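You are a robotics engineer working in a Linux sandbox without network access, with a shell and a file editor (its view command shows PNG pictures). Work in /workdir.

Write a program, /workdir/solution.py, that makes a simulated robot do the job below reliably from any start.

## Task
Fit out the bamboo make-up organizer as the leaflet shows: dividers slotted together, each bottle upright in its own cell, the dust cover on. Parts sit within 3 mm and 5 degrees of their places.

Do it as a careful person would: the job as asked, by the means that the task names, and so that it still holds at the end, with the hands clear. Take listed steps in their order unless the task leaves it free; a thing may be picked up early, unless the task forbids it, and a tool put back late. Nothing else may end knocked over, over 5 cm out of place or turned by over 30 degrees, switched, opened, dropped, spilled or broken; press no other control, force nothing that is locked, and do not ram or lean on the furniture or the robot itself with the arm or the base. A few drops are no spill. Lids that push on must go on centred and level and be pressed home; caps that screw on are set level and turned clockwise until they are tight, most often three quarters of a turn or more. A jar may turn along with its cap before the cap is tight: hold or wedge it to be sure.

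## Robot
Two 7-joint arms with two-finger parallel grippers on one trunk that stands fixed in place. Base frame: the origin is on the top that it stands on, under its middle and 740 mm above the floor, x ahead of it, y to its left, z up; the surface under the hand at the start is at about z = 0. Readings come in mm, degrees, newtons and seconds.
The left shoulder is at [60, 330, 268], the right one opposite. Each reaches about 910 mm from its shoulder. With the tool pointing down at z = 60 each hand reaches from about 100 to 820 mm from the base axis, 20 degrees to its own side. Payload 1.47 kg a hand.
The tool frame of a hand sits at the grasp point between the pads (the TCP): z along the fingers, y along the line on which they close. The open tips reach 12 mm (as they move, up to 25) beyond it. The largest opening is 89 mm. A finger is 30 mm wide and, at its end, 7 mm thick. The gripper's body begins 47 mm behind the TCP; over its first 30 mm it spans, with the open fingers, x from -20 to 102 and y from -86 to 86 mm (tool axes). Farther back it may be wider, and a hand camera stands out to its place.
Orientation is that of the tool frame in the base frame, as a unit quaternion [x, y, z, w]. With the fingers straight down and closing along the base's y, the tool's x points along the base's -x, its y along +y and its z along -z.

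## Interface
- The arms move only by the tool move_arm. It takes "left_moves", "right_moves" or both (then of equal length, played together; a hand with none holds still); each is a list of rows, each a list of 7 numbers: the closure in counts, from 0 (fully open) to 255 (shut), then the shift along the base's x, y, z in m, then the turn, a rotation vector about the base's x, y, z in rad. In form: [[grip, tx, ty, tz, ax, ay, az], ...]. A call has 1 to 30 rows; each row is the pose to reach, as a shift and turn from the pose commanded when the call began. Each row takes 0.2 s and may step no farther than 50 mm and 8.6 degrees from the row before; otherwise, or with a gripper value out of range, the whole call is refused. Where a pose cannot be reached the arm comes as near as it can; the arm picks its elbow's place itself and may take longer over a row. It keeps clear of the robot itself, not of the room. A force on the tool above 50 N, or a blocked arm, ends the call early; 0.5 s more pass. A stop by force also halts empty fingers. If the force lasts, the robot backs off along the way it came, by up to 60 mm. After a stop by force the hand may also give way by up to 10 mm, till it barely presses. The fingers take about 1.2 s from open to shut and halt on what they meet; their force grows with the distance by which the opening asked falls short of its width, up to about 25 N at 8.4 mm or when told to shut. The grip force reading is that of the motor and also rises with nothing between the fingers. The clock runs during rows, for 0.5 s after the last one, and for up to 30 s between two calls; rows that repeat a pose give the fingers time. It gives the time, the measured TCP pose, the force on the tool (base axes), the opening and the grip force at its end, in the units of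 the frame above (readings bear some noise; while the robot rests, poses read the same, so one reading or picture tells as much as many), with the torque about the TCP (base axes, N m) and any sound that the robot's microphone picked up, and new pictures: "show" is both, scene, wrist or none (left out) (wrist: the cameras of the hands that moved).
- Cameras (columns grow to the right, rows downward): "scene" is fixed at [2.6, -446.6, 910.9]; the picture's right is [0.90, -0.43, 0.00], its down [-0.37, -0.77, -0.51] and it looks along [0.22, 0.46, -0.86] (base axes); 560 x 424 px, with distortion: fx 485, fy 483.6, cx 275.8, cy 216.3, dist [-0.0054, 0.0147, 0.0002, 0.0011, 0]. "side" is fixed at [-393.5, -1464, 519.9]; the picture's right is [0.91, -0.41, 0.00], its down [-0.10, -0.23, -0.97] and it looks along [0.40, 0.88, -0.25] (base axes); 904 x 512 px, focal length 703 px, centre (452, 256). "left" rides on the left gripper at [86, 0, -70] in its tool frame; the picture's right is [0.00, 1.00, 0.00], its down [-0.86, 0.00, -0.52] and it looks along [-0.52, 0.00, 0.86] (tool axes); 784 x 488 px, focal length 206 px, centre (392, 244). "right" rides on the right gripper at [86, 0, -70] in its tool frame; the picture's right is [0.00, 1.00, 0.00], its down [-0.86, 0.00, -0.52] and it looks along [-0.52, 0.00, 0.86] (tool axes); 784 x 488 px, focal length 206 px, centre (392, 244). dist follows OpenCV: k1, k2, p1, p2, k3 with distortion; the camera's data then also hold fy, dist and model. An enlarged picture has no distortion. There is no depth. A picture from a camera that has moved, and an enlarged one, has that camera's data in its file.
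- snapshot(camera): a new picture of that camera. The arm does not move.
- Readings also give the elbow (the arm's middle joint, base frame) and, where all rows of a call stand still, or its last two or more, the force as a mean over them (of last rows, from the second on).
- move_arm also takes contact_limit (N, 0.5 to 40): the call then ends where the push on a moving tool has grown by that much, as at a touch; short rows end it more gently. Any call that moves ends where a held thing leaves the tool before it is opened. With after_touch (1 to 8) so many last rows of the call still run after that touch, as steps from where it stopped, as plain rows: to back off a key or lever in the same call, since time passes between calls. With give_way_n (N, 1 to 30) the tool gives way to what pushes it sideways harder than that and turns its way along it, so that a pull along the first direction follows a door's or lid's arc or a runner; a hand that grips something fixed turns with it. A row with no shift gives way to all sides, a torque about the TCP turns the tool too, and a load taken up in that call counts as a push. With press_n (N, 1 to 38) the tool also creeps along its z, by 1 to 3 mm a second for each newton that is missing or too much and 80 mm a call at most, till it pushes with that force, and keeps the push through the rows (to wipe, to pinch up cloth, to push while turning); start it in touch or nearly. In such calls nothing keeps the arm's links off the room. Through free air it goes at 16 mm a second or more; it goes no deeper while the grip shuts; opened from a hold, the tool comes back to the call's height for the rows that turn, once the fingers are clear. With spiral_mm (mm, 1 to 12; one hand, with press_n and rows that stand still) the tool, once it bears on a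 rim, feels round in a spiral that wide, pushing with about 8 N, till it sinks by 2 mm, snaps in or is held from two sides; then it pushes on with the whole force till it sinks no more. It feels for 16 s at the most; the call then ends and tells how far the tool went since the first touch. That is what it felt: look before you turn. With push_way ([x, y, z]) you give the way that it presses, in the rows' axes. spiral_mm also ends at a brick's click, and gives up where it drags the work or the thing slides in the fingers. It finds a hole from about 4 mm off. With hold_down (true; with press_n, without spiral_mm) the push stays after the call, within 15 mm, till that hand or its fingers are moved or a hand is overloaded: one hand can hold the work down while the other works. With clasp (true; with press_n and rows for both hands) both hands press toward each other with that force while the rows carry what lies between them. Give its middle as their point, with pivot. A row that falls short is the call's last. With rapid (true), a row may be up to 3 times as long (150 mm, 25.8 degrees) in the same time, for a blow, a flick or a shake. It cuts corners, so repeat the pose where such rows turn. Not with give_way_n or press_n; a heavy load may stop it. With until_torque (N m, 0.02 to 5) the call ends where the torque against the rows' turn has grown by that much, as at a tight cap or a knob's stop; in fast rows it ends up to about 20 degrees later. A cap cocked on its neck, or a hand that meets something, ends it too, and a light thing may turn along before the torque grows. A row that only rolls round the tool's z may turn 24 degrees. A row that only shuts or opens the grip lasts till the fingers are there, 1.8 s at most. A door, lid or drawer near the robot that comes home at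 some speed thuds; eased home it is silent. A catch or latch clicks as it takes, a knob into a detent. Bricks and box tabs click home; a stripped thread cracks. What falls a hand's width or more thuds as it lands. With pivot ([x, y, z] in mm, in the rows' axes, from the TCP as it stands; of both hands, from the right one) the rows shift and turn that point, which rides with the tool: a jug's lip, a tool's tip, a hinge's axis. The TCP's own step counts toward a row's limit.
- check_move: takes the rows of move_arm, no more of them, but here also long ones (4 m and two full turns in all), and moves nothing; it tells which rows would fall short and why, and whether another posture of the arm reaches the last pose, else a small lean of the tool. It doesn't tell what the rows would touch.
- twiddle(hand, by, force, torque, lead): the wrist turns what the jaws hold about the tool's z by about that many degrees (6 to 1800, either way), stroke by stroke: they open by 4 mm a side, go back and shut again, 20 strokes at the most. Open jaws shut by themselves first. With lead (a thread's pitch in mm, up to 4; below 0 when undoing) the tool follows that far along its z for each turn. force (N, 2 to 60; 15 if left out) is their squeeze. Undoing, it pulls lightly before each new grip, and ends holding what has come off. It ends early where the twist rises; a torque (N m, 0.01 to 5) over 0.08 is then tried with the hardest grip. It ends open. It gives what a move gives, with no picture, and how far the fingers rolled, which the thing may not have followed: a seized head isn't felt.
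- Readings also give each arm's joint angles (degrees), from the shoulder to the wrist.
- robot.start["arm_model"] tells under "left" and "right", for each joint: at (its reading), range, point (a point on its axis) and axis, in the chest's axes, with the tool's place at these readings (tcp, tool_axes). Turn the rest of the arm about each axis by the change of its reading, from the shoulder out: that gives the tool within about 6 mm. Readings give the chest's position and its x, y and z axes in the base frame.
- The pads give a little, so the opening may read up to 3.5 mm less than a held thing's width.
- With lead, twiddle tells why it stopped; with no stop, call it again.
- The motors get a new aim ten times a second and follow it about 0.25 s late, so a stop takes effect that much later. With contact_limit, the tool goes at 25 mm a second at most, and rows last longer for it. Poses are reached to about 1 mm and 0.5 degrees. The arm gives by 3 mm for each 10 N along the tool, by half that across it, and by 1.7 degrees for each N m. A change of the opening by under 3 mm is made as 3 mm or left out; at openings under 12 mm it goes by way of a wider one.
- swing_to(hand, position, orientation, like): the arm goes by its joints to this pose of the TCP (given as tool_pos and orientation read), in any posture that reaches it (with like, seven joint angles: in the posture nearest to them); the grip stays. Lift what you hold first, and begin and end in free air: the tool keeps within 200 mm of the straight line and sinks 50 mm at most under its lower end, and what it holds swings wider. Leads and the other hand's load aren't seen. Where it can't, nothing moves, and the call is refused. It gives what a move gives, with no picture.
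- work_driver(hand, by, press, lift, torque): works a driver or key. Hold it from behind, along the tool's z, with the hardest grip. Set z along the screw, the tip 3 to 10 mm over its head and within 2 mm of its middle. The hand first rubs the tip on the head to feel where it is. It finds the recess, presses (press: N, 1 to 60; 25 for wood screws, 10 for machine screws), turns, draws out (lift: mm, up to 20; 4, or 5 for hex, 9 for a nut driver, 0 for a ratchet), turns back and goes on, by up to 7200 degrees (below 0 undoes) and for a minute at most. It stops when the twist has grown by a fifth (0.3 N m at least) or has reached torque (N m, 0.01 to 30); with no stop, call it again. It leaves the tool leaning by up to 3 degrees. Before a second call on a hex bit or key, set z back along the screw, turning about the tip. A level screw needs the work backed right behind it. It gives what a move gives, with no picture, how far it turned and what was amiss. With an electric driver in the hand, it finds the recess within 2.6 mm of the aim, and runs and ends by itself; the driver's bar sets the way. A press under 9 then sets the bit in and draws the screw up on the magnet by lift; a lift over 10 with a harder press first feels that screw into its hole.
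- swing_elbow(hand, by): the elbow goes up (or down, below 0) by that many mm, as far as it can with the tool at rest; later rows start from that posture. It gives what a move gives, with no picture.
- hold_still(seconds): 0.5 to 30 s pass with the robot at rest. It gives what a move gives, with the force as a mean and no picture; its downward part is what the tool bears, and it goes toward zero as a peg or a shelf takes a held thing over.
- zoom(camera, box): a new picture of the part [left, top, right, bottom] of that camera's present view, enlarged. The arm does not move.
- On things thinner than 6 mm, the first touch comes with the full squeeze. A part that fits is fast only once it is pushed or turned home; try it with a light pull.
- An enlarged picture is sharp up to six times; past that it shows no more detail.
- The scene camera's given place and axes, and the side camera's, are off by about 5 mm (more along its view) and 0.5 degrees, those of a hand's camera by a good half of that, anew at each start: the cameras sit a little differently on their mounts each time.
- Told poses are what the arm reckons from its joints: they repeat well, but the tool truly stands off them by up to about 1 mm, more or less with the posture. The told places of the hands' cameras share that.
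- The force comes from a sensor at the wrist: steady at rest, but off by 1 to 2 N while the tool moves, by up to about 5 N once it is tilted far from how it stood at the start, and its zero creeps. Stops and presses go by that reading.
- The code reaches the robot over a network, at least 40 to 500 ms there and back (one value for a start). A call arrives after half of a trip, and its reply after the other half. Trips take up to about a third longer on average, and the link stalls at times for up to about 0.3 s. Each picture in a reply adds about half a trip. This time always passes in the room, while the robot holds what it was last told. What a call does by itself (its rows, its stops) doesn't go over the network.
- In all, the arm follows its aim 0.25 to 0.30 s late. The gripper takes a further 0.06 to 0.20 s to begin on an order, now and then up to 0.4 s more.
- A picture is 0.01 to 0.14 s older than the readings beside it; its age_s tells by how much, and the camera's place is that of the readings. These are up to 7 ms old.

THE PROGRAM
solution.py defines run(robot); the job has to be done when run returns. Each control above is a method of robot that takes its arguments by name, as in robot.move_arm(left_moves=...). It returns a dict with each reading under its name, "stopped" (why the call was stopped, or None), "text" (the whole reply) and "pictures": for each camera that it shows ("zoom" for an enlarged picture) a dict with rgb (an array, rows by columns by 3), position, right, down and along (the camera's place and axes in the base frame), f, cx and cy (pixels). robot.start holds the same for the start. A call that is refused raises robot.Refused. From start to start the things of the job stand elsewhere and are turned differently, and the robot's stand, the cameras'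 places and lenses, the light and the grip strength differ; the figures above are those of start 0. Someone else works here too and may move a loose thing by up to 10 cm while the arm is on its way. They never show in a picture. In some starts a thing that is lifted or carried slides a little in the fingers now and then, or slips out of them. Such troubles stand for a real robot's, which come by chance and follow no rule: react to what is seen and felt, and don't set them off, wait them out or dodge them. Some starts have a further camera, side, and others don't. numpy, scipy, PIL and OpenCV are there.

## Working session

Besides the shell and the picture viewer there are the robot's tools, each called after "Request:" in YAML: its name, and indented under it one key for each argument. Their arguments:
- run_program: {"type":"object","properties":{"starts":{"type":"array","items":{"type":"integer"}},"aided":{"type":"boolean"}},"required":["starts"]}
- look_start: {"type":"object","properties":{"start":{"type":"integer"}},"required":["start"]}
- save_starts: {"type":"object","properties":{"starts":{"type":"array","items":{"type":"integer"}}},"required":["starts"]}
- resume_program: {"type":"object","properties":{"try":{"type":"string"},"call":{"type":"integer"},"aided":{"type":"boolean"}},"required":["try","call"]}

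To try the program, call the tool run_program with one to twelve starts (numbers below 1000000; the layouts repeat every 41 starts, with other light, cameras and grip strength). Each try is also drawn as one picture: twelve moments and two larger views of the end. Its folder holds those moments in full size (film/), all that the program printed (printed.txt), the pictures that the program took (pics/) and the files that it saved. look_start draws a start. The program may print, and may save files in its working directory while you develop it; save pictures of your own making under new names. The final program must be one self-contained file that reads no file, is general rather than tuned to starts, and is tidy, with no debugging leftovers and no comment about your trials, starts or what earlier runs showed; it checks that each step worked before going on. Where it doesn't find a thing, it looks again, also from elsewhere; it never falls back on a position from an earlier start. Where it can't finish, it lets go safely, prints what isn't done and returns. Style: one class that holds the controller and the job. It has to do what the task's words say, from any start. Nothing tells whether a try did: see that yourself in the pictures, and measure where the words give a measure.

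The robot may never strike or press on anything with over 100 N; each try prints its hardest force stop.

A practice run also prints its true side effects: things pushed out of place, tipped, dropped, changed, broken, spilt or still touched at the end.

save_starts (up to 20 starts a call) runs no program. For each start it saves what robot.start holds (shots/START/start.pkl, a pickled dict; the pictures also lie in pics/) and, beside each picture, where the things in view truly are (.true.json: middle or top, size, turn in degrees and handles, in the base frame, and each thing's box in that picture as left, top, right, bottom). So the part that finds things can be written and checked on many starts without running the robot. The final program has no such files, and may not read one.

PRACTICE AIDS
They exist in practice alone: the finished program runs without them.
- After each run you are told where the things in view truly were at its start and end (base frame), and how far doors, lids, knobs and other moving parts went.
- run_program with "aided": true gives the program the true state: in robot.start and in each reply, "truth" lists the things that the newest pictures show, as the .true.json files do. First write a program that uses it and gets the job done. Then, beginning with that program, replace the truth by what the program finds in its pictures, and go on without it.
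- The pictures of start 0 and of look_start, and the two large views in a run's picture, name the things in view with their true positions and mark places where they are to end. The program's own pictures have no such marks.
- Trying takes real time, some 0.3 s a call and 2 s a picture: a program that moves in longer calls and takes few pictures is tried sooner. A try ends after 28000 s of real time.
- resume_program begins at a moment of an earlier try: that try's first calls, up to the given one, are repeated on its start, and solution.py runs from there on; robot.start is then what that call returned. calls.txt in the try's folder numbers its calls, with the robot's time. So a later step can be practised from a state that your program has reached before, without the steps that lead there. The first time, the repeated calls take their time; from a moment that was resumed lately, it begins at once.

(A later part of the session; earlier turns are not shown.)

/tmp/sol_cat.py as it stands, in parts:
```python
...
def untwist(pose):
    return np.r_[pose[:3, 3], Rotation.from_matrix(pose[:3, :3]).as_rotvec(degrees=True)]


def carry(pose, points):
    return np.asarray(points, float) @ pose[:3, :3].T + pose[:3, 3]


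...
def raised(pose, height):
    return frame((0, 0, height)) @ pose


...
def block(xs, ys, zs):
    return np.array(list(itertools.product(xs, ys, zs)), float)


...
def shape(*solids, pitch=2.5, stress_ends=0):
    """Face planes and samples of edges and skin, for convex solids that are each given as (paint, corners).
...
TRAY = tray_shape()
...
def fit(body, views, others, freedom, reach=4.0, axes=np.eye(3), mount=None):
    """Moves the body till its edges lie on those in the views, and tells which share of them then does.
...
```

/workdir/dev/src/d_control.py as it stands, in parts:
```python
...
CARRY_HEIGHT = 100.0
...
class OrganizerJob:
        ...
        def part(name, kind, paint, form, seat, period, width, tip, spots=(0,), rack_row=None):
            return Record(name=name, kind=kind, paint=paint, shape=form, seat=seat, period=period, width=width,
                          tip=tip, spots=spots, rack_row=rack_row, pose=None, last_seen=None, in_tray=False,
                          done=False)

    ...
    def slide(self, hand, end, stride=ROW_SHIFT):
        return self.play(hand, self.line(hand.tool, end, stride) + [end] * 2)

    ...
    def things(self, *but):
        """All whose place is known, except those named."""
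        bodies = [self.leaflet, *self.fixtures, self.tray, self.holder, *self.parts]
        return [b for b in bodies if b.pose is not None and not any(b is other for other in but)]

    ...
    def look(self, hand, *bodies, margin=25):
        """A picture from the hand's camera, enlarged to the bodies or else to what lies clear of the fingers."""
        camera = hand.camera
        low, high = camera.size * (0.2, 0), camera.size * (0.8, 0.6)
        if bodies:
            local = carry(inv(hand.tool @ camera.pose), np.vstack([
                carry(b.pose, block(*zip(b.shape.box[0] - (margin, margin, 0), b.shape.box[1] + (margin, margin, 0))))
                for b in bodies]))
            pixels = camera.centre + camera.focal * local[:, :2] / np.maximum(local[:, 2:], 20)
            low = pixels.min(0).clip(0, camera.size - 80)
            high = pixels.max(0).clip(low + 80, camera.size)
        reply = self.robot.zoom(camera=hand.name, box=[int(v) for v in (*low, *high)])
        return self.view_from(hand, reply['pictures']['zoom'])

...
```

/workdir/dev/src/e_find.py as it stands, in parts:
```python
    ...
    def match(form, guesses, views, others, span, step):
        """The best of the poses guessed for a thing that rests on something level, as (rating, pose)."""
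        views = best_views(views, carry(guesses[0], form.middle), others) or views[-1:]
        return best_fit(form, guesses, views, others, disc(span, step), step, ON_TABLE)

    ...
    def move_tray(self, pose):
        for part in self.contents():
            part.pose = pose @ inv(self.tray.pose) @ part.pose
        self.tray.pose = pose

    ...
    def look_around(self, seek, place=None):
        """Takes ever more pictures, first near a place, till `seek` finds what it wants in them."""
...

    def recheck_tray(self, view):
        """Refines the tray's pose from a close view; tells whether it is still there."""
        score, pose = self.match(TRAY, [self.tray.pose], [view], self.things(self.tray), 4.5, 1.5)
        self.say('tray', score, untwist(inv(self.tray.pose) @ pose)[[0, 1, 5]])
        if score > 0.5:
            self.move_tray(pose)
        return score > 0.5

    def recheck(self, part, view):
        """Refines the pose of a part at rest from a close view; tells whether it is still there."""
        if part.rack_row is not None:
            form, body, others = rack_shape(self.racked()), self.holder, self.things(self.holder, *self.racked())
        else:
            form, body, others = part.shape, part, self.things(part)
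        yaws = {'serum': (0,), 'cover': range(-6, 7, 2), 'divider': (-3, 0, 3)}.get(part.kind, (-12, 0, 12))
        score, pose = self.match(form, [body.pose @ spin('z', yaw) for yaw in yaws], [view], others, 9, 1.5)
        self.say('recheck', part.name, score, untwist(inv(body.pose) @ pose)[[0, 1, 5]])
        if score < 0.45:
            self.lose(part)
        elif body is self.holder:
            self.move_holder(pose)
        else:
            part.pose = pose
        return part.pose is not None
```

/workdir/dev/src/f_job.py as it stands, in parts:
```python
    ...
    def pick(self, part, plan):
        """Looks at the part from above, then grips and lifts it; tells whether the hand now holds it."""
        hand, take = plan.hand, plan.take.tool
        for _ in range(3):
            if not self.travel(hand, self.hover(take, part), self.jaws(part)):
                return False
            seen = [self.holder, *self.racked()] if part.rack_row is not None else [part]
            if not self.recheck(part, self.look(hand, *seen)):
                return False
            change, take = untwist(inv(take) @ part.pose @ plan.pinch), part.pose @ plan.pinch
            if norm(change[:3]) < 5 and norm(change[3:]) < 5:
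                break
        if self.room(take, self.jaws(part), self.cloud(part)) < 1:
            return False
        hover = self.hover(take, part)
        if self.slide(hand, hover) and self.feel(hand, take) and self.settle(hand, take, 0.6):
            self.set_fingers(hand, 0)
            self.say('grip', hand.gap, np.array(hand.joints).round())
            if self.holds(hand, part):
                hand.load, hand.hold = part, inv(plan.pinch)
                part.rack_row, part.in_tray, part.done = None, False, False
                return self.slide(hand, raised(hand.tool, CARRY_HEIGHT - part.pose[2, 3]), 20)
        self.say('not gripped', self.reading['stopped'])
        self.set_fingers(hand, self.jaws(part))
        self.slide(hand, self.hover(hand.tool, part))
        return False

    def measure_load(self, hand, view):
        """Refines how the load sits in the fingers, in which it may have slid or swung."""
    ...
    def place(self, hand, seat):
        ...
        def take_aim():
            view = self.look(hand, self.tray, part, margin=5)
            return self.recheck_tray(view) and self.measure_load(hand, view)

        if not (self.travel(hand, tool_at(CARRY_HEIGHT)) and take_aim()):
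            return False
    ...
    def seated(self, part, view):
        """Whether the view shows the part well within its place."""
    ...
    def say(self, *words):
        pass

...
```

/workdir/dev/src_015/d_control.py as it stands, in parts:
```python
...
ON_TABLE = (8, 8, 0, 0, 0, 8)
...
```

View /tmp/m.png

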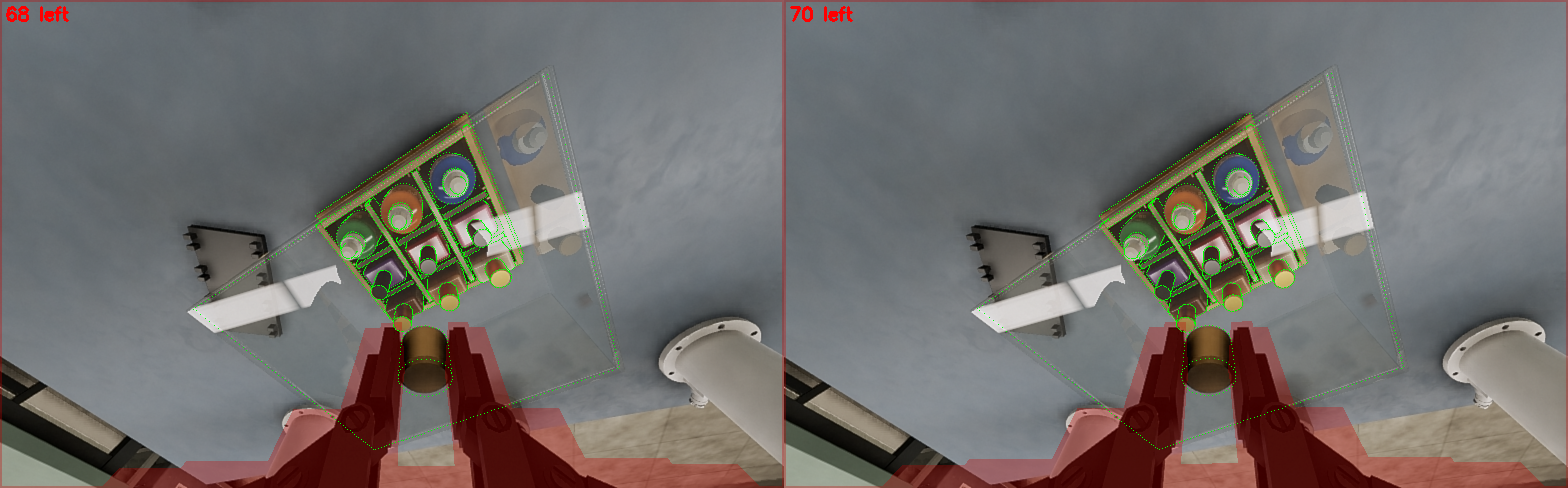

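```bash
cd /workdir && python3 - <<'E'
p='/workdir/dev/src/d_control.py'; s=open(p).read()
a=s.index("            local = carry(inv(hand.tool @ camera.pose)"); b=s.index("            low = pixels.min(0)")
s=s[:a]+'''            points = np.vstack([carry(body.pose, body.shape.edges[::3, :3]) for body in bodies])
            points = points[:, None] + block((-margin, margin), (-margin, margin), [0])
            local = carry(inv(hand.tool @ camera.pose @ hand.mount.pose), points.reshape(-1, 3))
            pixels = camera.centre + camera.focal * local[:, :2] / np.maximum(local[:, 2:], 20)
'''+s[b:]
s=s.replace("low = pixels.min(0).clip(0, camera.size - 80)\n            high = pixels.max(0).clip(low + 80, camera.size)","low = pixels.min(0).clip(0, camera.size * 0.7 - 80)\n            high = pixels.max(0).clip(low + 80, camera.size * (1, 0.7))")
open(p,'w').write(s)
p='/workdir/dev/src/e_find.py'; s=open(p).read()
a=s.index("    def recheck_tray"); b=s.index("    def recheck(self")
s=s[:a]+'''    def recheck_tray(self, hand):
        """Refines the tray's pose from a close view; tells whether it is still there."""
        view, others = self.look(hand, self.tray, margin=8), self.things(self.tray)
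        score, pose = self.match(TRAY, [self.tray.pose], [view], others, 3, 1.5)
        seen = Record(shape=TRAY, pose=pose)
        share = fit(seen, [view], others, ON_TABLE, 1)
        self.say('tray', score, share, untwist(inv(self.tray.pose) @ seen.pose)[[0, 1, 5]])
        if share > 0.75:
            self.move_tray(seen.pose)
        return share > 0.75

'''+s[b:]
open(p,'w').write(s)
p='/workdir/dev/src/f_job.py'; s=open(p).read()
s=s.replace('''            view = self.look(hand, self.tray, part, margin=5)
            return self.recheck_tray(view) and self.measure_load(hand, view)''','''            return self.recheck_tray(hand) and self.measure_load(hand, self.look(hand, part, margin=8))''')
s=s.replace('''                view = self.look(hand, self.tray, part, margin=5)
                self.recheck_tray(view)
                self.seated(part, view)
''','''                self.recheck_tray(hand)
                self.seated(part, self.look(hand, part, margin=10))
''')
s=s.replace('''                    self.slide(hand, raised(hand.tool, CARRY_HEIGHT - part.pose[2, 3]), 20)
            if hand.load:''','''                    self.slide(hand, raised(hand.tool, CARRY_HEIGHT - part.pose[2, 3]), 20)
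                    if not self.recheck_tray(hand):
                        self.say('TRAY LOST')
                        self.look_around(self.find_tray, self.tray.pose[:2, 3])
            if hand.load:''')
open(p,'w').write(s)
E
grep -n "0.7" dev/src/d_control.py; python3 dev/build.py
```

```text
143:        bearings = [bearing(p - hand.shoulder) for p in (wrist_of(start), *map(place, (0.25, 0.5, 0.75)), wrist_of(end))]
247:            low = pixels.min(0).clip(0, camera.size * 0.7 - 80)
248:            high = pixels.max(0).clip(low + 80, camera.size * (1, 0.7))
1399 lines
```

Request:
run_program:
  starts: [42,51,57,58,62,65]
  aided: true

```text
start 42: the program ran to its end; ended at 226 s after 484 calls; force stops 0; side effects: none; picture: runs/018_start42/film.png
truly, at the start (base frame, mm): bamboo organizer middle [223.0, 43.0, 19.0], turned -93.0 degrees; long brown divider middle [207.0, 240.0, 23.0], turned -95.0 degrees; short cream divider middle [286.0, 232.0, 23.0], turned -95.0 degrees; long brown divider middle [247.0, 236.0, 23.0], turned -95.0 degrees; short cream divider middle [326.0, 229.0, 23.0], turned -95.0 degrees; brown foundation bottle middle [380.0, -375.0, 37.0], turned -112.0 degrees; beige foundation bottle middle [186.0, -188.0, 37.0], turned 136.0 degrees; cream foundation bottle middle [512.0, -252.0, 37.0], turned 28.0 degrees; purple nail lacquer bottle middle [291.0, -297.0, 35.0], turned -98.0 degrees; red nail lacquer bottle middle [484.0, -40.0, 35.0], turned 89.0 degrees; pink nail lacquer bottle middle [325.0, -180.0, 35.0], turned 92.0 degrees; green serum bottle middle [341.0, -108.0, 39.0], turned 73.0 degrees; orange serum bottle middle [399.0, -8.0, 39.0], turned -95.0 degrees; blue serum bottle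 middle [396.0, -213.0, 39.0], turned 77.0 degrees; clear dust cover middle [573.0, 305.0, 55.0], turned 77.0 degrees; organizer leaflet middle [691.0, -103.0, 133.0], turned -87.0 degrees
truly, at the end (base frame, mm): bamboo organizer middle [223.0, 43.0, 19.0], turned -93.0 degrees; long brown divider middle [207.0, 240.0, 23.0], turned -95.0 degrees; short cream divider middle [286.0, 232.0, 23.0], turned -95.0 degrees; long brown divider middle [247.0, 236.0, 23.0], turned -95.0 degrees; short cream divider middle [326.0, 229.0, 23.0], turned -95.0 degrees; brown foundation bottle middle [380.0, -375.0, 37.0], turned -112.0 degrees; beige foundation bottle middle [186.0, -188.0, 37.0], turned 136.0 degrees; cream foundation bottle middle [512.0, -252.0, 37.0], turned 28.0 degrees; purple nail lacquer bottle middle [291.0, -297.0, 35.0], turned -98.0 degrees; red nail lacquer bottle middle [484.0, -40.0, 35.0], turned 89.0 degrees; pink nail lacquer bottle middle [325.0, -180.0, 35.0], turned 92.0 degrees; green serum bottle middle [341.0, -108.0, 39.0], turned 73.0 degrees; orange serum bottle middle [399.0, -8.0, 39.0], turned -95.0 degrees; blue serum bottle middle [396.0, -213.0, 39.0], turned 77.0 degrees; clear dust cover middle [573.0, 305.0, 55.0], turned 77.0 degrees
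Stopped: the left camera could not be calibrated. Not done: long divider 1, long divider 2, short divider 1, short divider 2, cream foundation, beige foundation, brown foundation, pink lacquer, red lacquer, purple lacquer, blue serum, orange serum, green serum, dust cover

END done 0 events 0 worst 485.2 mm 88 deg; bad: 14 cpu 22

start 51: the program ran to its end; ended at 693 s after 815 calls; force stops 0; side effects: none; picture: runs/018_start51/film.png
truly, at the start (base frame, mm): bamboo organizer middle [478.0, 26.0, 19.0], turned 12.0 degrees; long brown divider middle [147.0, 154.0, 23.0], turned -88.0 degrees; short cream divider middle [227.0, 156.0, 23.0], turned -88.0 degrees; long brown divider middle [187.0, 155.0, 23.0], turned -88.0 degrees; short cream divider middle [267.0, 157.0, 23.0], turned -88.0 degrees; brown foundation bottle middle [177.0, -3.0, 37.0], turned -6.0 degrees; beige foundation bottle middle [280.0, -129.0, 37.0], turned 108.0 degrees; cream foundation bottle middle [238.0, -60.0, 37.0], turned 173.0 degrees; purple nail lacquer bottle middle [392.0, -141.0, 35.0], turned 144.0 degrees; red nail lacquer bottle middle [277.0, -269.0, 35.0], turned -139.0 degrees; pink nail lacquer bottle middle [331.0, 26.0, 35.0], turned -30.0 degrees; green serum bottle middle [383.0, -234.0, 39.0], turned 175.0 degrees; orange serum bottle middle [176.0, -67.0, 39.0], turned 114.0 degrees; blue serum bottle middle [524.0, -257.0, 39.0], turned 104.0 degrees; clear dust cover middle [496.0, 318.0, 55.0], turned 0.0 degrees; divider holder middle [207.0, 156.0, 9.0], turned -88.0 degrees
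truly, at the end (base frame, mm): bamboo organizer middle [478.0, 26.0, 19.0], turned 12.0 degrees; long brown divider middle [492.0, 29.0, 23.0], turned -78.0 degrees; short cream divider middle [472.0, 52.0, 23.0], turned 12.0 degrees; long brown divider middle [448.0, 19.0, 23.0], turned -78.0 degrees; short cream divider middle [484.0, 0.0, 23.0], turned 12.0 degrees; brown foundation bottle middle [177.0, -3.0, 37.0], turned -6.0 degrees; beige foundation bottle middle [280.0, -129.0, 37.0], turned 108.0 degrees; cream foundation bottle middle [238.0, -60.0, 37.0], turned 173.0 degrees; purple nail lacquer bottle middle [392.0, -141.0, 35.0], turned 144.0 degrees; red nail lacquer bottle middle [277.0, -269.0, 35.0], turned -139.0 degrees; pink nail lacquer bottle middle [331.0, 26.0, 35.0], turned -30.0 degrees; green serum bottle middle [383.0, -234.0, 39.0], turned 175.0 degrees; orange serum bottle middle [176.0, -67.0, 39.0], turned 114.0 degrees; blue serum bottle middle [524.0, -257.0, 39.0], turned 104.0 degrees; clear dust cover middle [496.0, 318.0, 55.0], turned 0.0 degrees
Stopped: no way was found to bring the cream foundation to its place. Not done: cream foundation, beige foundation, brown foundation, pink lacquer, red lacquer, purple lacquer, blue serum, orange serum, green serum, dust cover
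[ 569|c713|v47] LOSE cream foundation [245.1 -54.   -0. ] {'name': 'cr
[ 600|c748|v50] LOSE cream foundation [604.02 113.88   0.  ] {'name': 
[ 646|c779|v58] LOSE cream foundation [245.26 -53.76  -0.  ] {'name': 
END done 4 events 3 worst 356.9 mm 84 deg; bad: 10 cpu 58

start 57: the program ran to its end; ended at 1165 s after 1114 calls; force stops 0; side effects: og cover is still touched; picture: runs/018_start57/film.png
truly, at the start (base frame, mm): bamboo organizer middle [249.0, 37.0, 19.0], turned -92.0 degrees; long brown divider middle [221.0, 210.0, 23.0], turned -59.0 degrees; short cream divider middle [290.0, 250.0, 23.0], turned -59.0 degrees; long brown divider middle [255.0, 230.0, 23.0], turned -59.0 degrees; short cream divider middle [324.0, 271.0, 23.0], turned -59.0 degrees; brown foundation bottle middle [137.0, -157.0, 37.0], turned -38.0 degrees; beige foundation bottle middle [365.0, -90.0, 37.0], turned 44.0 degrees; cream foundation bottle middle [274.0, -142.0, 37.0], turned 13.0 degrees; purple nail lacquer bottle middle [413.0, -334.0, 35.0], turned 130.0 degrees; red nail lacquer bottle middle [507.0, -214.0, 35.0], turned 159.0 degrees; pink nail lacquer bottle middle [434.0, -103.0, 35.0], turned -20.0 degrees; green serum bottle middle [439.0, 73.0, 39.0], turned -80.0 degrees; orange serum bottle middle [257.0, -312.0, 39.0], turned 14.0 degrees; blue serum bottle middle [491.0, -281.0, 39.0], turned -157.0 degrees; clear dust cover middle [517.0, 267.0, 55.0], turned -73.0 degrees; divider holder middle [273.0, 240.0, 9.0], turned -59.0 degrees
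truly, at the end (base frame, mm): bamboo organizer middle [249.0, 36.0, 19.0], turned -92.0 degrees; long brown divider middle [248.0, 22.0, 23.0], turned -2.0 degrees; short cream divider middle [276.0, 35.0, 23.0], turned -92.0 degrees; long brown divider middle [250.0, 67.0, 23.0], turned -2.0 degrees; short cream divider middle [223.0, 37.0, 23.0], turned -92.0 degrees; brown foundation bottle middle [304.0, 83.0, 45.0], turned -92.0 degrees; beige foundation bottle middle [251.0, 86.0, 45.0], turned 88.0 degrees; cream foundation bottle middle [198.0, 88.0, 45.0], turned 88.0 degrees; purple nail lacquer bottle middle [302.0, 43.0, 43.0], turned -92.0 degrees; red nail lacquer bottle middle [250.0, 45.0, 43.0], turned -93.0 degrees; pink nail lacquer bottle middle [197.0, 46.0, 43.0], turned 88.0 degrees; green serum bottle middle [301.0, -6.0, 47.0], turned -100.0 degrees; orange serum bottle middle [247.0, -4.0, 47.0], turned 51.0 degrees; blue serum bottle middle [194.0, -3.0, 47.0], turned -111.0 degrees; clear dust cover middle [251.0, 33.0, 157.0], turned -92.0 degrees; divider holder middle [272.0, 240.0, 9.0], turned -59.0 degrees
Stopped: still held. Not done: dust cover
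[1070|c1036|v109] LOADOFF [ 5.36  0.61 -3.13] yaw -0.05 tilt 1 gap 23.
[1076|c1040|v111] LOADOFF [ 5.18  0.52 -3.49] yaw -0.70 tilt 3 gap 23.
[1098|c1057|v111] NOT PLACED None
[1102|c1063|v114] LOADOFF [ 3.69  0.15 -3.27] yaw -0.39 tilt 0 gap 23.
[1108|c1067|v116] LOADOFF [ 3.86  0.42 -3.29] yaw -0.77 tilt 1 gap 23.
[1130|c1084|v116] NOT PLACED None
END done 13 events 9 worst 94.1 mm 1 deg; bad: ['dust cover'] cpu 61

start 58: the program ran to its end; ended at 1094 s after 1272 calls; force stops 0; side effects: none; picture: runs/018_start58/film.png
truly, at the start (base frame, mm): bamboo organizer middle [352.0, 127.0, 19.0], turned 104.0 degrees; long brown divider middle [260.0, 374.0, 23.0], turned -85.0 degrees; short cream divider middle [340.0, 381.0, 23.0], turned -85.0 degrees; long brown divider middle [300.0, 378.0, 23.0], turned -85.0 degrees; short cream divider middle [380.0, 385.0, 23.0], turned -85.0 degrees; brown foundation bottle middle [205.0, 12.0, 37.0], turned -12.0 degrees; beige foundation bottle middle [268.0, -73.0, 37.0], turned 81.0 degrees; cream foundation bottle middle [140.0, 179.0, 37.0], turned -106.0 degrees; purple nail lacquer bottle middle [357.0, -100.0, 35.0], turned -111.0 degrees; red nail lacquer bottle middle [300.0, -194.0, 35.0], turned -42.0 degrees; pink nail lacquer bottle middle [471.0, -86.0, 35.0], turned -27.0 degrees; green serum bottle middle [168.0, -150.0, 39.0], turned 85.0 degrees; orange serum bottle middle [321.0, -278.0, 39.0], turned 116.0 degrees; blue serum bottle middle [385.0, -290.0, 39.0], turned 171.0 degrees; clear dust cover middle [550.0, 456.0, 55.0], turned 54.0 degrees; divider holder middle [320.0, 379.0, 9.0], turned -85.0 degrees
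truly, at the end (base frame, mm): bamboo organizer middle [352.0, 127.0, 19.0], turned 104.0 degrees; long brown divider middle [348.0, 141.0, 23.0], turned -166.0 degrees; short cream divider middle [326.0, 121.0, 23.0], turned 104.0 degrees; long brown divider middle [359.0, 98.0, 23.0], turned -166.0 degrees; short cream divider middle [378.0, 134.0, 23.0], turned 104.0 degrees; brown foundation bottle middle [313.0, 67.0, 45.0], turned -77.0 degrees; beige foundation bottle middle [364.0, 80.0, 45.0], turned 104.0 degrees; cream foundation bottle middle [416.0, 92.0, 45.0], turned -76.0 degrees; purple nail lacquer bottle middle [302.0, 107.0, 43.0], turned -77.0 degrees; red nail lacquer bottle middle [354.0, 118.0, 43.0], turned -76.0 degrees; pink nail lacquer bottle middle [404.0, 132.0, 43.0], turned -75.0 degrees; green serum bottle middle [291.0, 154.0, 47.0], turned 141.0 degrees; orange serum bottle middle [343.0, 167.0, 47.0], turned 173.0 degrees; blue serum bottle middle [393.0, 181.0, 47.0], turned -124.0 degrees; clear dust cover middle [353.0, 128.0, 63.0], turned -76.0 degrees; divider holder middle [318.0, 379.0, 9.0], turned -86.0 degrees
[ 138|c262|v9] SHORT left None [-28.5  -35.63 -59.2   -3.68   1.39 -12
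[ 274|c627|v9] SHORT left None [-11.22  -2.94   0.1    3.69  -1.54   6
END done 14 events 2 worst 1.5 mm 1 deg; bad: [] cpu 66

start 62: the program ran to its end; ended at 1228 s after 1046 calls; force stops 0; side effects: og cover is still touched; picture: runs/018_start62/film.png
truly, at the start (base frame, mm): bamboo organizer middle [294.0, 130.0, 19.0], turned -88.0 degrees; long brown divider middle [212.0, 334.0, 23.0], turned -59.0 degrees; short cream divider middle [280.0, 375.0, 23.0], turned -59.0 degrees; long brown divider middle [246.0, 355.0, 23.0], turned -59.0 degrees; short cream divider middle [315.0, 395.0, 23.0], turned -59.0 degrees; brown foundation bottle middle [50.0, -119.0, 37.0], turned -101.0 degrees; beige foundation bottle middle [352.0, -335.0, 37.0], turned 169.0 degrees; cream foundation bottle middle [449.0, -41.0, 37.0], turned -152.0 degrees; purple nail lacquer bottle middle [336.0, -72.0, 35.0], turned 151.0 degrees; red nail lacquer bottle middle [365.0, -204.0, 35.0], turned 82.0 degrees; pink nail lacquer bottle middle [440.0, 39.0, 35.0], turned 151.0 degrees; green serum bottle middle [225.0, -29.0, 39.0], turned 8.0 degrees; orange serum bottle middle [147.0, 96.0, 39.0], turned 57.0 degrees; blue serum bottle middle [276.0, -188.0, 39.0], turned 120.0 degrees; clear dust cover middle [509.0, 426.0, 55.0], turned -54.0 degrees; organizer leaflet middle [664.0, 10.0, 133.0], turned -86.0 degrees
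truly, at the end (base frame, mm): bamboo organizer middle [294.0, 130.0, 19.0], turned -88.0 degrees; long brown divider middle [295.0, 115.0, 23.0], turned 2.0 degrees; short cream divider middle [321.0, 131.0, 23.0], turned -88.0 degrees; long brown divider middle [294.0, 160.0, 23.0], turned 2.0 degrees; short cream divider middle [268.0, 129.0, 23.0], turned -88.0 degrees; brown foundation bottle middle [346.0, 180.0, 45.0], turned -88.0 degrees; beige foundation bottle middle [293.0, 179.0, 45.0], turned -88.0 degrees; cream foundation bottle middle [241.0, 177.0, 45.0], turned -88.0 degrees; purple nail lacquer bottle middle [347.0, 139.0, 43.0], turned 94.0 degrees; red nail lacquer bottle middle [294.0, 138.0, 43.0], turned 91.0 degrees; pink nail lacquer bottle middle [240.0, 135.0, 43.0], turned 93.0 degrees; green serum bottle middle [349.0, 90.0, 47.0], turned -1.0 degrees; orange serum bottle middle [296.0, 88.0, 47.0], turned 60.0 degrees; blue serum bottle middle [243.0, 87.0, 47.0], turned 171.0 degrees; clear dust cover middle [296.0, 128.0, 157.0], turned -88.0 degrees; divider holder middle [263.0, 364.0, 9.0], turned -59.0 degrees
Stopped: still held. Not done: dust cover
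[1020|c890|v99] NOT PLACED None
[1132|c970|v116] LOADOFF [ 2.44 -0.6  -2.69] yaw -1.35 tilt 0 gap 23.8
[1138|c974|v118] LOADOFF [ 2.36  0.35 -3.72] yaw -0.35 tilt 1 gap 23.8
[1161|c991|v118] NOT PLACED None
[1165|c997|v121] LOADOFF [ 2.43  0.25 -3.19] yaw 0.29 tilt 0 gap 23.80
[1171|c1001|v123] LOADOFF [ 2.51  0.17 -3.22] yaw -0.40 tilt 1 gap 23.
END done 13 events 10 worst 94.0 mm 2 deg; bad: ['dust cover'] cpu 59

start 65: the program ran to its end; ended at 287 s after 404 calls; force stops 0; side effects: none; picture: runs/018_start65/film.png
truly, at the start (base frame, mm): bamboo organizer middle [381.0, -72.0, 19.0], turned 17.0 degrees; long brown divider middle [220.0, 178.0, 23.0], turned -97.0 degrees; short cream divider middle [299.0, 168.0, 23.0], turned -97.0 degrees; long brown divider middle [260.0, 173.0, 23.0], turned -97.0 degrees; short cream divider middle [339.0, 163.0, 23.0], turned -97.0 degrees; brown foundation bottle middle [353.0, -300.0, 37.0], turned -28.0 degrees; beige foundation bottle middle [190.0, -99.0, 37.0], turned 7.0 degrees; cream foundation bottle middle [206.0, 12.0, 37.0], turned 38.0 degrees; purple nail lacquer bottle middle [453.0, -294.0, 35.0], turned -107.0 degrees; red nail lacquer bottle middle [169.0, -168.0, 35.0], turned -58.0 degrees; pink nail lacquer bottle middle [539.0, 69.0, 35.0], turned 179.0 degrees; green serum bottle middle [277.0, -232.0, 39.0], turned -114.0 degrees; orange serum bottle middle [240.0, -377.0, 39.0], turned -66.0 degrees; blue serum bottle middle [533.0, -137.0, 39.0], turned 21.0 degrees; clear dust cover middle [505.0, 208.0, 55.0], turned -79.0 degrees; organizer leaflet middle [701.0, -142.0, 133.0], turned -90.0 degrees
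truly, at the end (base frame, mm): bamboo organizer middle [381.0, -72.0, 19.0], turned 17.0 degrees; long brown divider middle [220.0, 178.0, 23.0], turned -97.0 degrees; short cream divider middle [299.0, 168.0, 23.0], turned -97.0 degrees; long brown divider middle [260.0, 173.0, 23.0], turned -97.0 degrees; short cream divider middle [339.0, 163.0, 23.0], turned -97.0 degrees; brown foundation bottle middle [353.0, -300.0, 37.0], turned -28.0 degrees; beige foundation bottle middle [190.0, -99.0, 37.0], turned 7.0 degrees; cream foundation bottle middle [206.0, 12.0, 37.0], turned 38.0 degrees; purple nail lacquer bottle middle [453.0, -294.0, 35.0], turned -107.0 degrees; red nail lacquer bottle middle [169.0, -168.0, 35.0], turned -58.0 degrees; pink nail lacquer bottle middle [539.0, 69.0, 35.0], turned 179.0 degrees; green serum bottle middle [277.0, -232.0, 39.0], turned -114.0 degrees; orange serum bottle middle [240.0, -377.0, 39.0], turned -66.0 degrees; blue serum bottle middle [533.0, -137.0, 39.0], turned 21.0 degrees; clear dust cover middle [505.0, 208.0, 55.0], turned -79.0 degrees
Stopped: the left camera could not be calibrated. Not done: long divider 1, long divider 2, short divider 1, short divider 2, cream foundation, beige foundation, brown foundation, pink lacquer, red lacquer, purple lacquer, blue serum, orange serum, green serum, dust cover

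END done 0 events 0 worst 364.7 mm 114 deg; bad: 14 cpu 20
```

```bash
cd /workdir && wc -l dev/src/*.py dev/debug.py && ls runs | tail -20
```

```text
  171 dev/src/a_geometry.py
  116 dev/src/b_things.py
  313 dev/src/c_vision.py
  261 dev/src/d_control.py
  185 dev/src/e_find.py
  215 dev/src/f_job.py
  132 dev/debug.py
 1393 total
010_start4
010_start6
011_start0
012_start0
013_start0
014_start0
015_start0
016_start42
016_start44
016_start51
016_start55
016_start56
016_start57
017_start51
018_start42
018_start51
018_start57
018_start58
018_start62
018_start65
```

```bash
cd /workdir && cat dev/src/a_geometry.py dev/src/b_things.py
```

```text
"""Fits out the bamboo make-up organizer: dividers, bottles and dust cover, in the leaflet's order.

Lengths are in mm and angles in degrees. A pose is a 4 x 4 matrix in the base frame. Each thing has a shape made
of convex solids, which serves to find it in the hand cameras' pictures and to keep the hands clear of it.
"""
import heapq
import itertools
from operator import itemgetter
from types import SimpleNamespace as Record

import cv2
import numpy as np
from numpy.linalg import inv, norm
from scipy.optimize import least_squares
from scipy.spatial import ConvexHull
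from scipy.spatial.transform import Rotation

first_of = itemgetter(0)


# ---------------------------------------------------------------- poses

def frame(place, axes=np.eye(3)):
    pose = np.eye(4)
    pose[:3, :3], pose[:3, 3] = axes, place
    return pose


def spin(axis, angle):
    return frame((0, 0, 0), Rotation.from_euler(axis, angle, degrees=True).as_matrix())


def level(x, y, yaw=0.0, z=0.0):
    return frame((x, y, z)) @ spin('z', yaw)


def twist(step):
    """The pose for a shift followed by a rotation vector."""
    return frame(step[:3], Rotation.from_rotvec(step[3:], degrees=True).as_matrix())


def untwist(pose):
    return np.r_[pose[:3, 3], Rotation.from_matrix(pose[:3, :3]).as_rotvec(degrees=True)]


def carry(pose, points):
    return np.asarray(points, float) @ pose[:3, :3].T + pose[:3, 3]


def wrap(angle, period=360):
    return (angle + period / 2) % period - period / 2


def bearing(vector):
    return np.degrees(np.arctan2(vector[1], vector[0]))


def yaw_of(pose):
    return bearing(pose[:2, 0])


def raised(pose, height):
    return frame((0, 0, height)) @ pose


def thinned(poses, count):
    """At most so many of the poses, evenly spread, with the first and the last."""
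    return [poses[i] for i in np.unique(np.linspace(0, len(poses) - 1, count).round().astype(int))]


def unit(angle):
    return np.array([np.cos(np.radians(angle)), np.sin(np.radians(angle)), 0.0])


# ---------------------------------------------------------------- shapes

def block(xs, ys, zs):
    return np.array(list(itertools.product(xs, ys, zs)), float)


def disc(span, step):
    """Level shifts on a grid, out to the span."""
    line = np.arange(-(span // step), span // step + 1) * step
    shifts = block(line, line, [0])
    return shifts[norm(shifts, axis=1) <= span + step / 2]


def turned(*profile):
    """Corners of a round solid, given as (radius, height) pairs."""
    return np.array([r * unit(a) + (0, 0, z) for r, z in profile for a in range(0, 360, 9)])


def rounded(x, y, z, radius):
    """Corners of a box with rounded edges that stands on the origin."""
    ball = np.array([np.cos(np.radians(b)) * unit(a) + (0, 0, np.sin(np.radians(b)))
                     for a in range(0, 91, 30) for b in range(0, 91, 30)])
    corner = np.array([x, y, z]) / 2 - radius + radius * ball
    return np.vstack([corner * signs for signs in block((-1, 1), (-1, 1), (-1, 1))]) + (0, 0, z / 2)


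def hull_edges(corners, hull, pitch):
    """Samples along a solid's edges: place, direction, the normals of the two faces, and length."""
    samples = []
    for i, (triangle, normal) in enumerate(zip(hull.simplices, hull.equations[:, :3])):
        for k, j in enumerate(hull.neighbors[i]):
            other = hull.equations[j, :3]
            if j > i and normal @ other < 0.9999:
                a, b = corners[np.delete(triangle, k)]
                length = norm(b - a)
                count = max(1, round(length / pitch))
                samples += [[*(a + (b - a) * (n + 0.5) / count), *(b - a) / length, *normal, *other, length / count]
                            for n in range(count)]
    return np.array(samples)


def shape(*solids, pitch=2.5, stress_ends=0):
    """Face planes and samples of edges and skin, for convex solids that are each given as (paint, corners).

    Clear solids hide nothing and show no edges; a seam's edges show as bright lines. Where solids of one paint
    join there is no edge. A long thin shape may have its short edges count for more.
    """
    hulls = [(paint, corners, ConvexHull(corners)) for paint, corners in solids]
    planes, edges, skin, paints, cloud = [], [], [], [], []
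    rng = np.random.default_rng(0)
    for paint, corners, hull in hulls:
        own, triangles = hull_edges(corners, hull, pitch), corners[hull.simplices]
        area = norm(np.cross(triangles[:, 1] - triangles[:, 0], triangles[:, 2] - triangles[:, 0]), axis=1) / 2
        picks = rng.choice(len(area), int(area.sum() / pitch ** 2) + 1, p=area / area.sum())
        spots = np.einsum('nk,nkd->nd', rng.dirichlet((1, 1, 1), len(picks)), triangles[picks])
        cloud += [own[:, :3], spots]
        for faces in (h.equations for p, _, h in hulls if p == paint and h is not hull):
            own = own[(own[:, :3] @ faces[:, :3].T + faces[:, 3]).max(1) > 0.01]
        own[:, 12] *= 1 + stress_ends * (abs(own[:, 3]) < 0.9)
        if paint != 'clear':
            edges.append(np.c_[own, np.full(len(own), paint == 'seam')])
        if paint not in ('clear', 'seam'):
            planes.append(np.unique(hull.equations.round(5), axis=0))
            skin.append(np.c_[spots, hull.equations[picks, :3]][::4])
            paints += [paint] * len(skin[-1])
    corners, cloud = np.vstack([c for _, c in solids]), np.vstack(cloud)
    low, high = corners.min(0), corners.max(0)
    return Record(planes=planes, edges=np.vstack(edges), skin=np.vstack(skin), paints=np.array(paints),
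                  cloud=cloud[np.unique(cloud // (2 * pitch), axis=0, return_index=True)[1]],
                  box=np.array([low, high]), corners=block(*zip(low, high)), middle=(low + high) / 2,
                  radius=norm(high - low) / 2)


def gap_to(boxes, points):
    """The least distance between boxes, each given as its lower and upper corner, and points."""
    outside = np.maximum(np.maximum(boxes[:, None, 0] - points, points - boxes[:, None, 1]), 0)
    return np.sqrt((outside ** 2).sum(2).min(initial=1e4))


def blocked(points, eye, body, grow):
    """Which of the points the body hides from the eye, with its solids grown by so much."""
    back = inv(body.pose)
    points, eye = carry(back, points), carry(back, eye)
    rays = eye - points
    along = np.clip(((body.shape.middle - points) * rays).sum(1) / (rays * rays).sum(1), 0, 1)
    near = np.flatnonzero(norm(points + along[:, None] * rays - body.shape.middle, axis=1)
                          < body.shape.radius + 2 * abs(grow))
    hidden = np.zeros(len(points), bool)
    for planes in body.shape.planes if len(near) else ():
        a = points[near] @ planes[:, :3].T + planes[:, 3] - grow
        b = planes[:, :3] @ eye + planes[:, 3] - grow
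        t = a / np.where(a == b, 1e-9, a - b)
        enter = np.where(a > 0, np.where(b > 0, 2, t), 0).max(1)
        leave = np.where((a <= 0) & (b > 0), t, 1).min(1)
        hidden[near[enter < leave]] = True
    return hidden


# ---------------------------------------------------------------- the organizer and its parts

FLOOR, RIM = 8.0, 38.0
LONG_SLOTS, SHORT_SLOTS = (-30.5, 14.5), (-26.5, 26.5)
CELL_ROWS = (-53.0, 0.0, 53.0)
RACK_ROWS = (-60.0, -20.0, 20.0, 60.0)


def tray_shape():
    solids = [block((-79, 79), (-91, 91), (0, FLOOR))]
    for s in (-1, 1):
        solids += [block((s * 65, s * 71), (-77, 77), (FLOOR, RIM)), block((-71, 71), (s * 77, s * 83), (FLOOR, RIM))]
    return shape(*[('wood', c) for c in solids])


def divider_shape(paint, length, notches, notched_on_top):
    """A divider that stands on the origin: a whole half, and a half in three pieces between the notches."""
    end = length / 2
    whole, cut = ((0, 4, 15), (15, 26, 30)) if notched_on_top else ((15, 26, 30), (0, 4, 15))

    def piece(left, right, heights):
        outline = []
        for z in heights:
            outer = z in (0, 30)
            outline += [(x - s * outer * (2 if abs(x) == end else 1.2), y, z)
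                        for x, s in ((left, -1), (right, 1)) for y in (-2.5, 2.5)]
        return paint, np.array(outline, float)

    a, b = notches
    return shape(piece(-end, end, whole), piece(-end, a - 3, cut), piece(a + 3, b - 3, cut), piece(b + 3, end, cut),
                 pitch=1.7, stress_ends=3)


def rack_shape(dividers):
    """The holder and the dividers that stand in it, as one shape."""
    return shape(('dark', HOLDER.corners), *[(d.paint, d.shape.corners + (0, d.rack_row, FLOOR)) for d in dividers],
                 stress_ends=2)


def bottle_shape(kind, colour):
    if kind == 'serum':
        return shape((colour, turned((17.5, 0), (19.5, 2), (19.5, 41), (17, 46), (11, 49))),
                     ('white', turned((10, 49), (10, 62))), ('white', turned((6, 62), (6, 74), (3.5, 77))))
    if kind == 'lacquer':
        return shape((colour, rounded(31, 39, 36, 4)), ('black', turned((8, 36), (8, 70))))
    return shape((colour, rounded(24, 39, 50, 3.5)), ('gold', turned((9.5, 50), (9.5, 74))))


COLOURS = {'foundation': ('cream', 'beige', 'brown'), 'lacquer': ('pink', 'red', 'purple'),
           'serum': ('blue', 'orange', 'green')}

TRAY = tray_shape()
RIBS = shape(*[('wood', block((x + s * 3.5, x + s * 6.5), (e * 74, e * 77), (FLOOR, RIM)))
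               for x in LONG_SLOTS for s in (-1, 1) for e in (-1, 1)])
LONG = divider_shape('walnut', 153, SHORT_SLOTS, True)
SHORT = divider_shape('maple', 129, LONG_SLOTS, False)
HOLDER = shape(('dark', block((-40, 40), (-75, 75), (0, FLOOR))))
KNOB = shape(('wood', turned((12, 87), (12, 109))))
COVER = shape(('wood', turned((12, 87), (12, 109))), ('clear', block((-75, 75), (-87, 87), (0, 87))),
              ('seam', block((-73.7, 73.7), (-85.7, 85.7), (84.5, 84.51))))
SHEET = shape(('paper', np.array([(x, y, z) for x in (-210, 210) for y, z in ((-96, 0), (38, 265), (40, 264))])),
              pitch=8)
LEAFLET = shape(('paper', np.array([(x, y, z) for x in (-210, 210) for y, z in ((-96, 0), (38, 265), (97, 0))])),
                pitch=5)
WALL_BEHIND_LEAFLET = 125
PILLAR = shape(('robot', turned((63, 0), (63, 10))), ('robot', turned((48, 0), (48, 160), (62, 330))), pitch=5)
POST = shape(('robot', turned((50, 0), (50, 48))), ('robot', block((-120, 70), (-28, 28), (90, 112))),
             ('robot', np.vstack([turned((22, 0)), turned((22, 600)) - (140, 0, 0)])), pitch=5)

# Ranges of hue, saturation and lightness, from CIE Lab.
ANY_HUE = (-180, 180)
PAINTS = {
    'cream': ((70, 92), (13, 30), (35, 90)), 'beige': ((56, 68), (30, 56), (25, 68)),
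    'brown': ((38, 56), (25, 62), (6, 38)), 'pink': ((-2, 16), (28, 65), (25, 70)),
    'red': ((22, 37), (62, 130), (12, 45)), 'purple': ((-54, -36), (45, 110), (6, 35)),
    'blue': ((-80, -66), (45, 100), (10, 45)), 'orange': ((45, 61), (64, 95), (20, 62)),
    'green': ((135, 151), (35, 80), (14, 55)), 'gold': ((70, 98), (35, 80), (18, 95)),
    'wood': ((68, 83), (40, 70), (20, 75)), 'maple': ((77, 100), (14, 48), (25, 95)),
    'walnut': ((35, 62), (20, 60), (4, 45)), 'black': (ANY_HUE, (0, 200), (0, 14)),
    'white': (ANY_HUE, (0, 15), (62, 100)), 'paper': (ANY_HUE, (0, 14), (60, 100)),
    'grey': (ANY_HUE, (0, 6), (25, 66)), 'slate': ((-170, -50), (0, 25), (20, 70)),
}


# ---------------------------------------------------------------- the hand

def tip_reach(opening):
    """How far the fingertips reach beyond the TCP."""
    return np.interp(opening, (40, 70, 89), (25, 19, 12))


def hand_blocks(opening):
    """The hand as boxes in the tool frame, each as its lower and upper corner."""
    inner, tip = opening / 2, tip_reach(opening)
    boxes = [((-38, -55, -150), (38, 55, -47)), ((-60, -40, -122), (0, 40, -80)),
             ((38, -20, -102), (108, 20, -60)), ((-55, -55, -300), (55, 55, -150))]
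    for near, far, top, bottom in ((0, 8, tip - 4, tip), (0, 15, tip - 45, tip - 4), (0, 30, tip - 65, tip - 45),
                                   (0, max(64 - inner, 42), -75, tip - 60)):
        boxes += [((-15, inner + near, top), (15, inner + far, bottom)),
                  ((-15, -inner - far, top), (15, -inner - near, bottom))]
    return np.array(boxes, float)


def pointing_down(heading, tilt=0.0):
    """The tool's axes with its camera toward the heading; a tilt above 0 lifts the camera."""
    return spin('z', heading) @ spin('x', 180) @ spin('y', tilt)


def heading_of(tool):
    return bearing(tool[:2, 1]) + 90


def wrist_of(tool):
    return carry(tool, (0, 0, -247))
```

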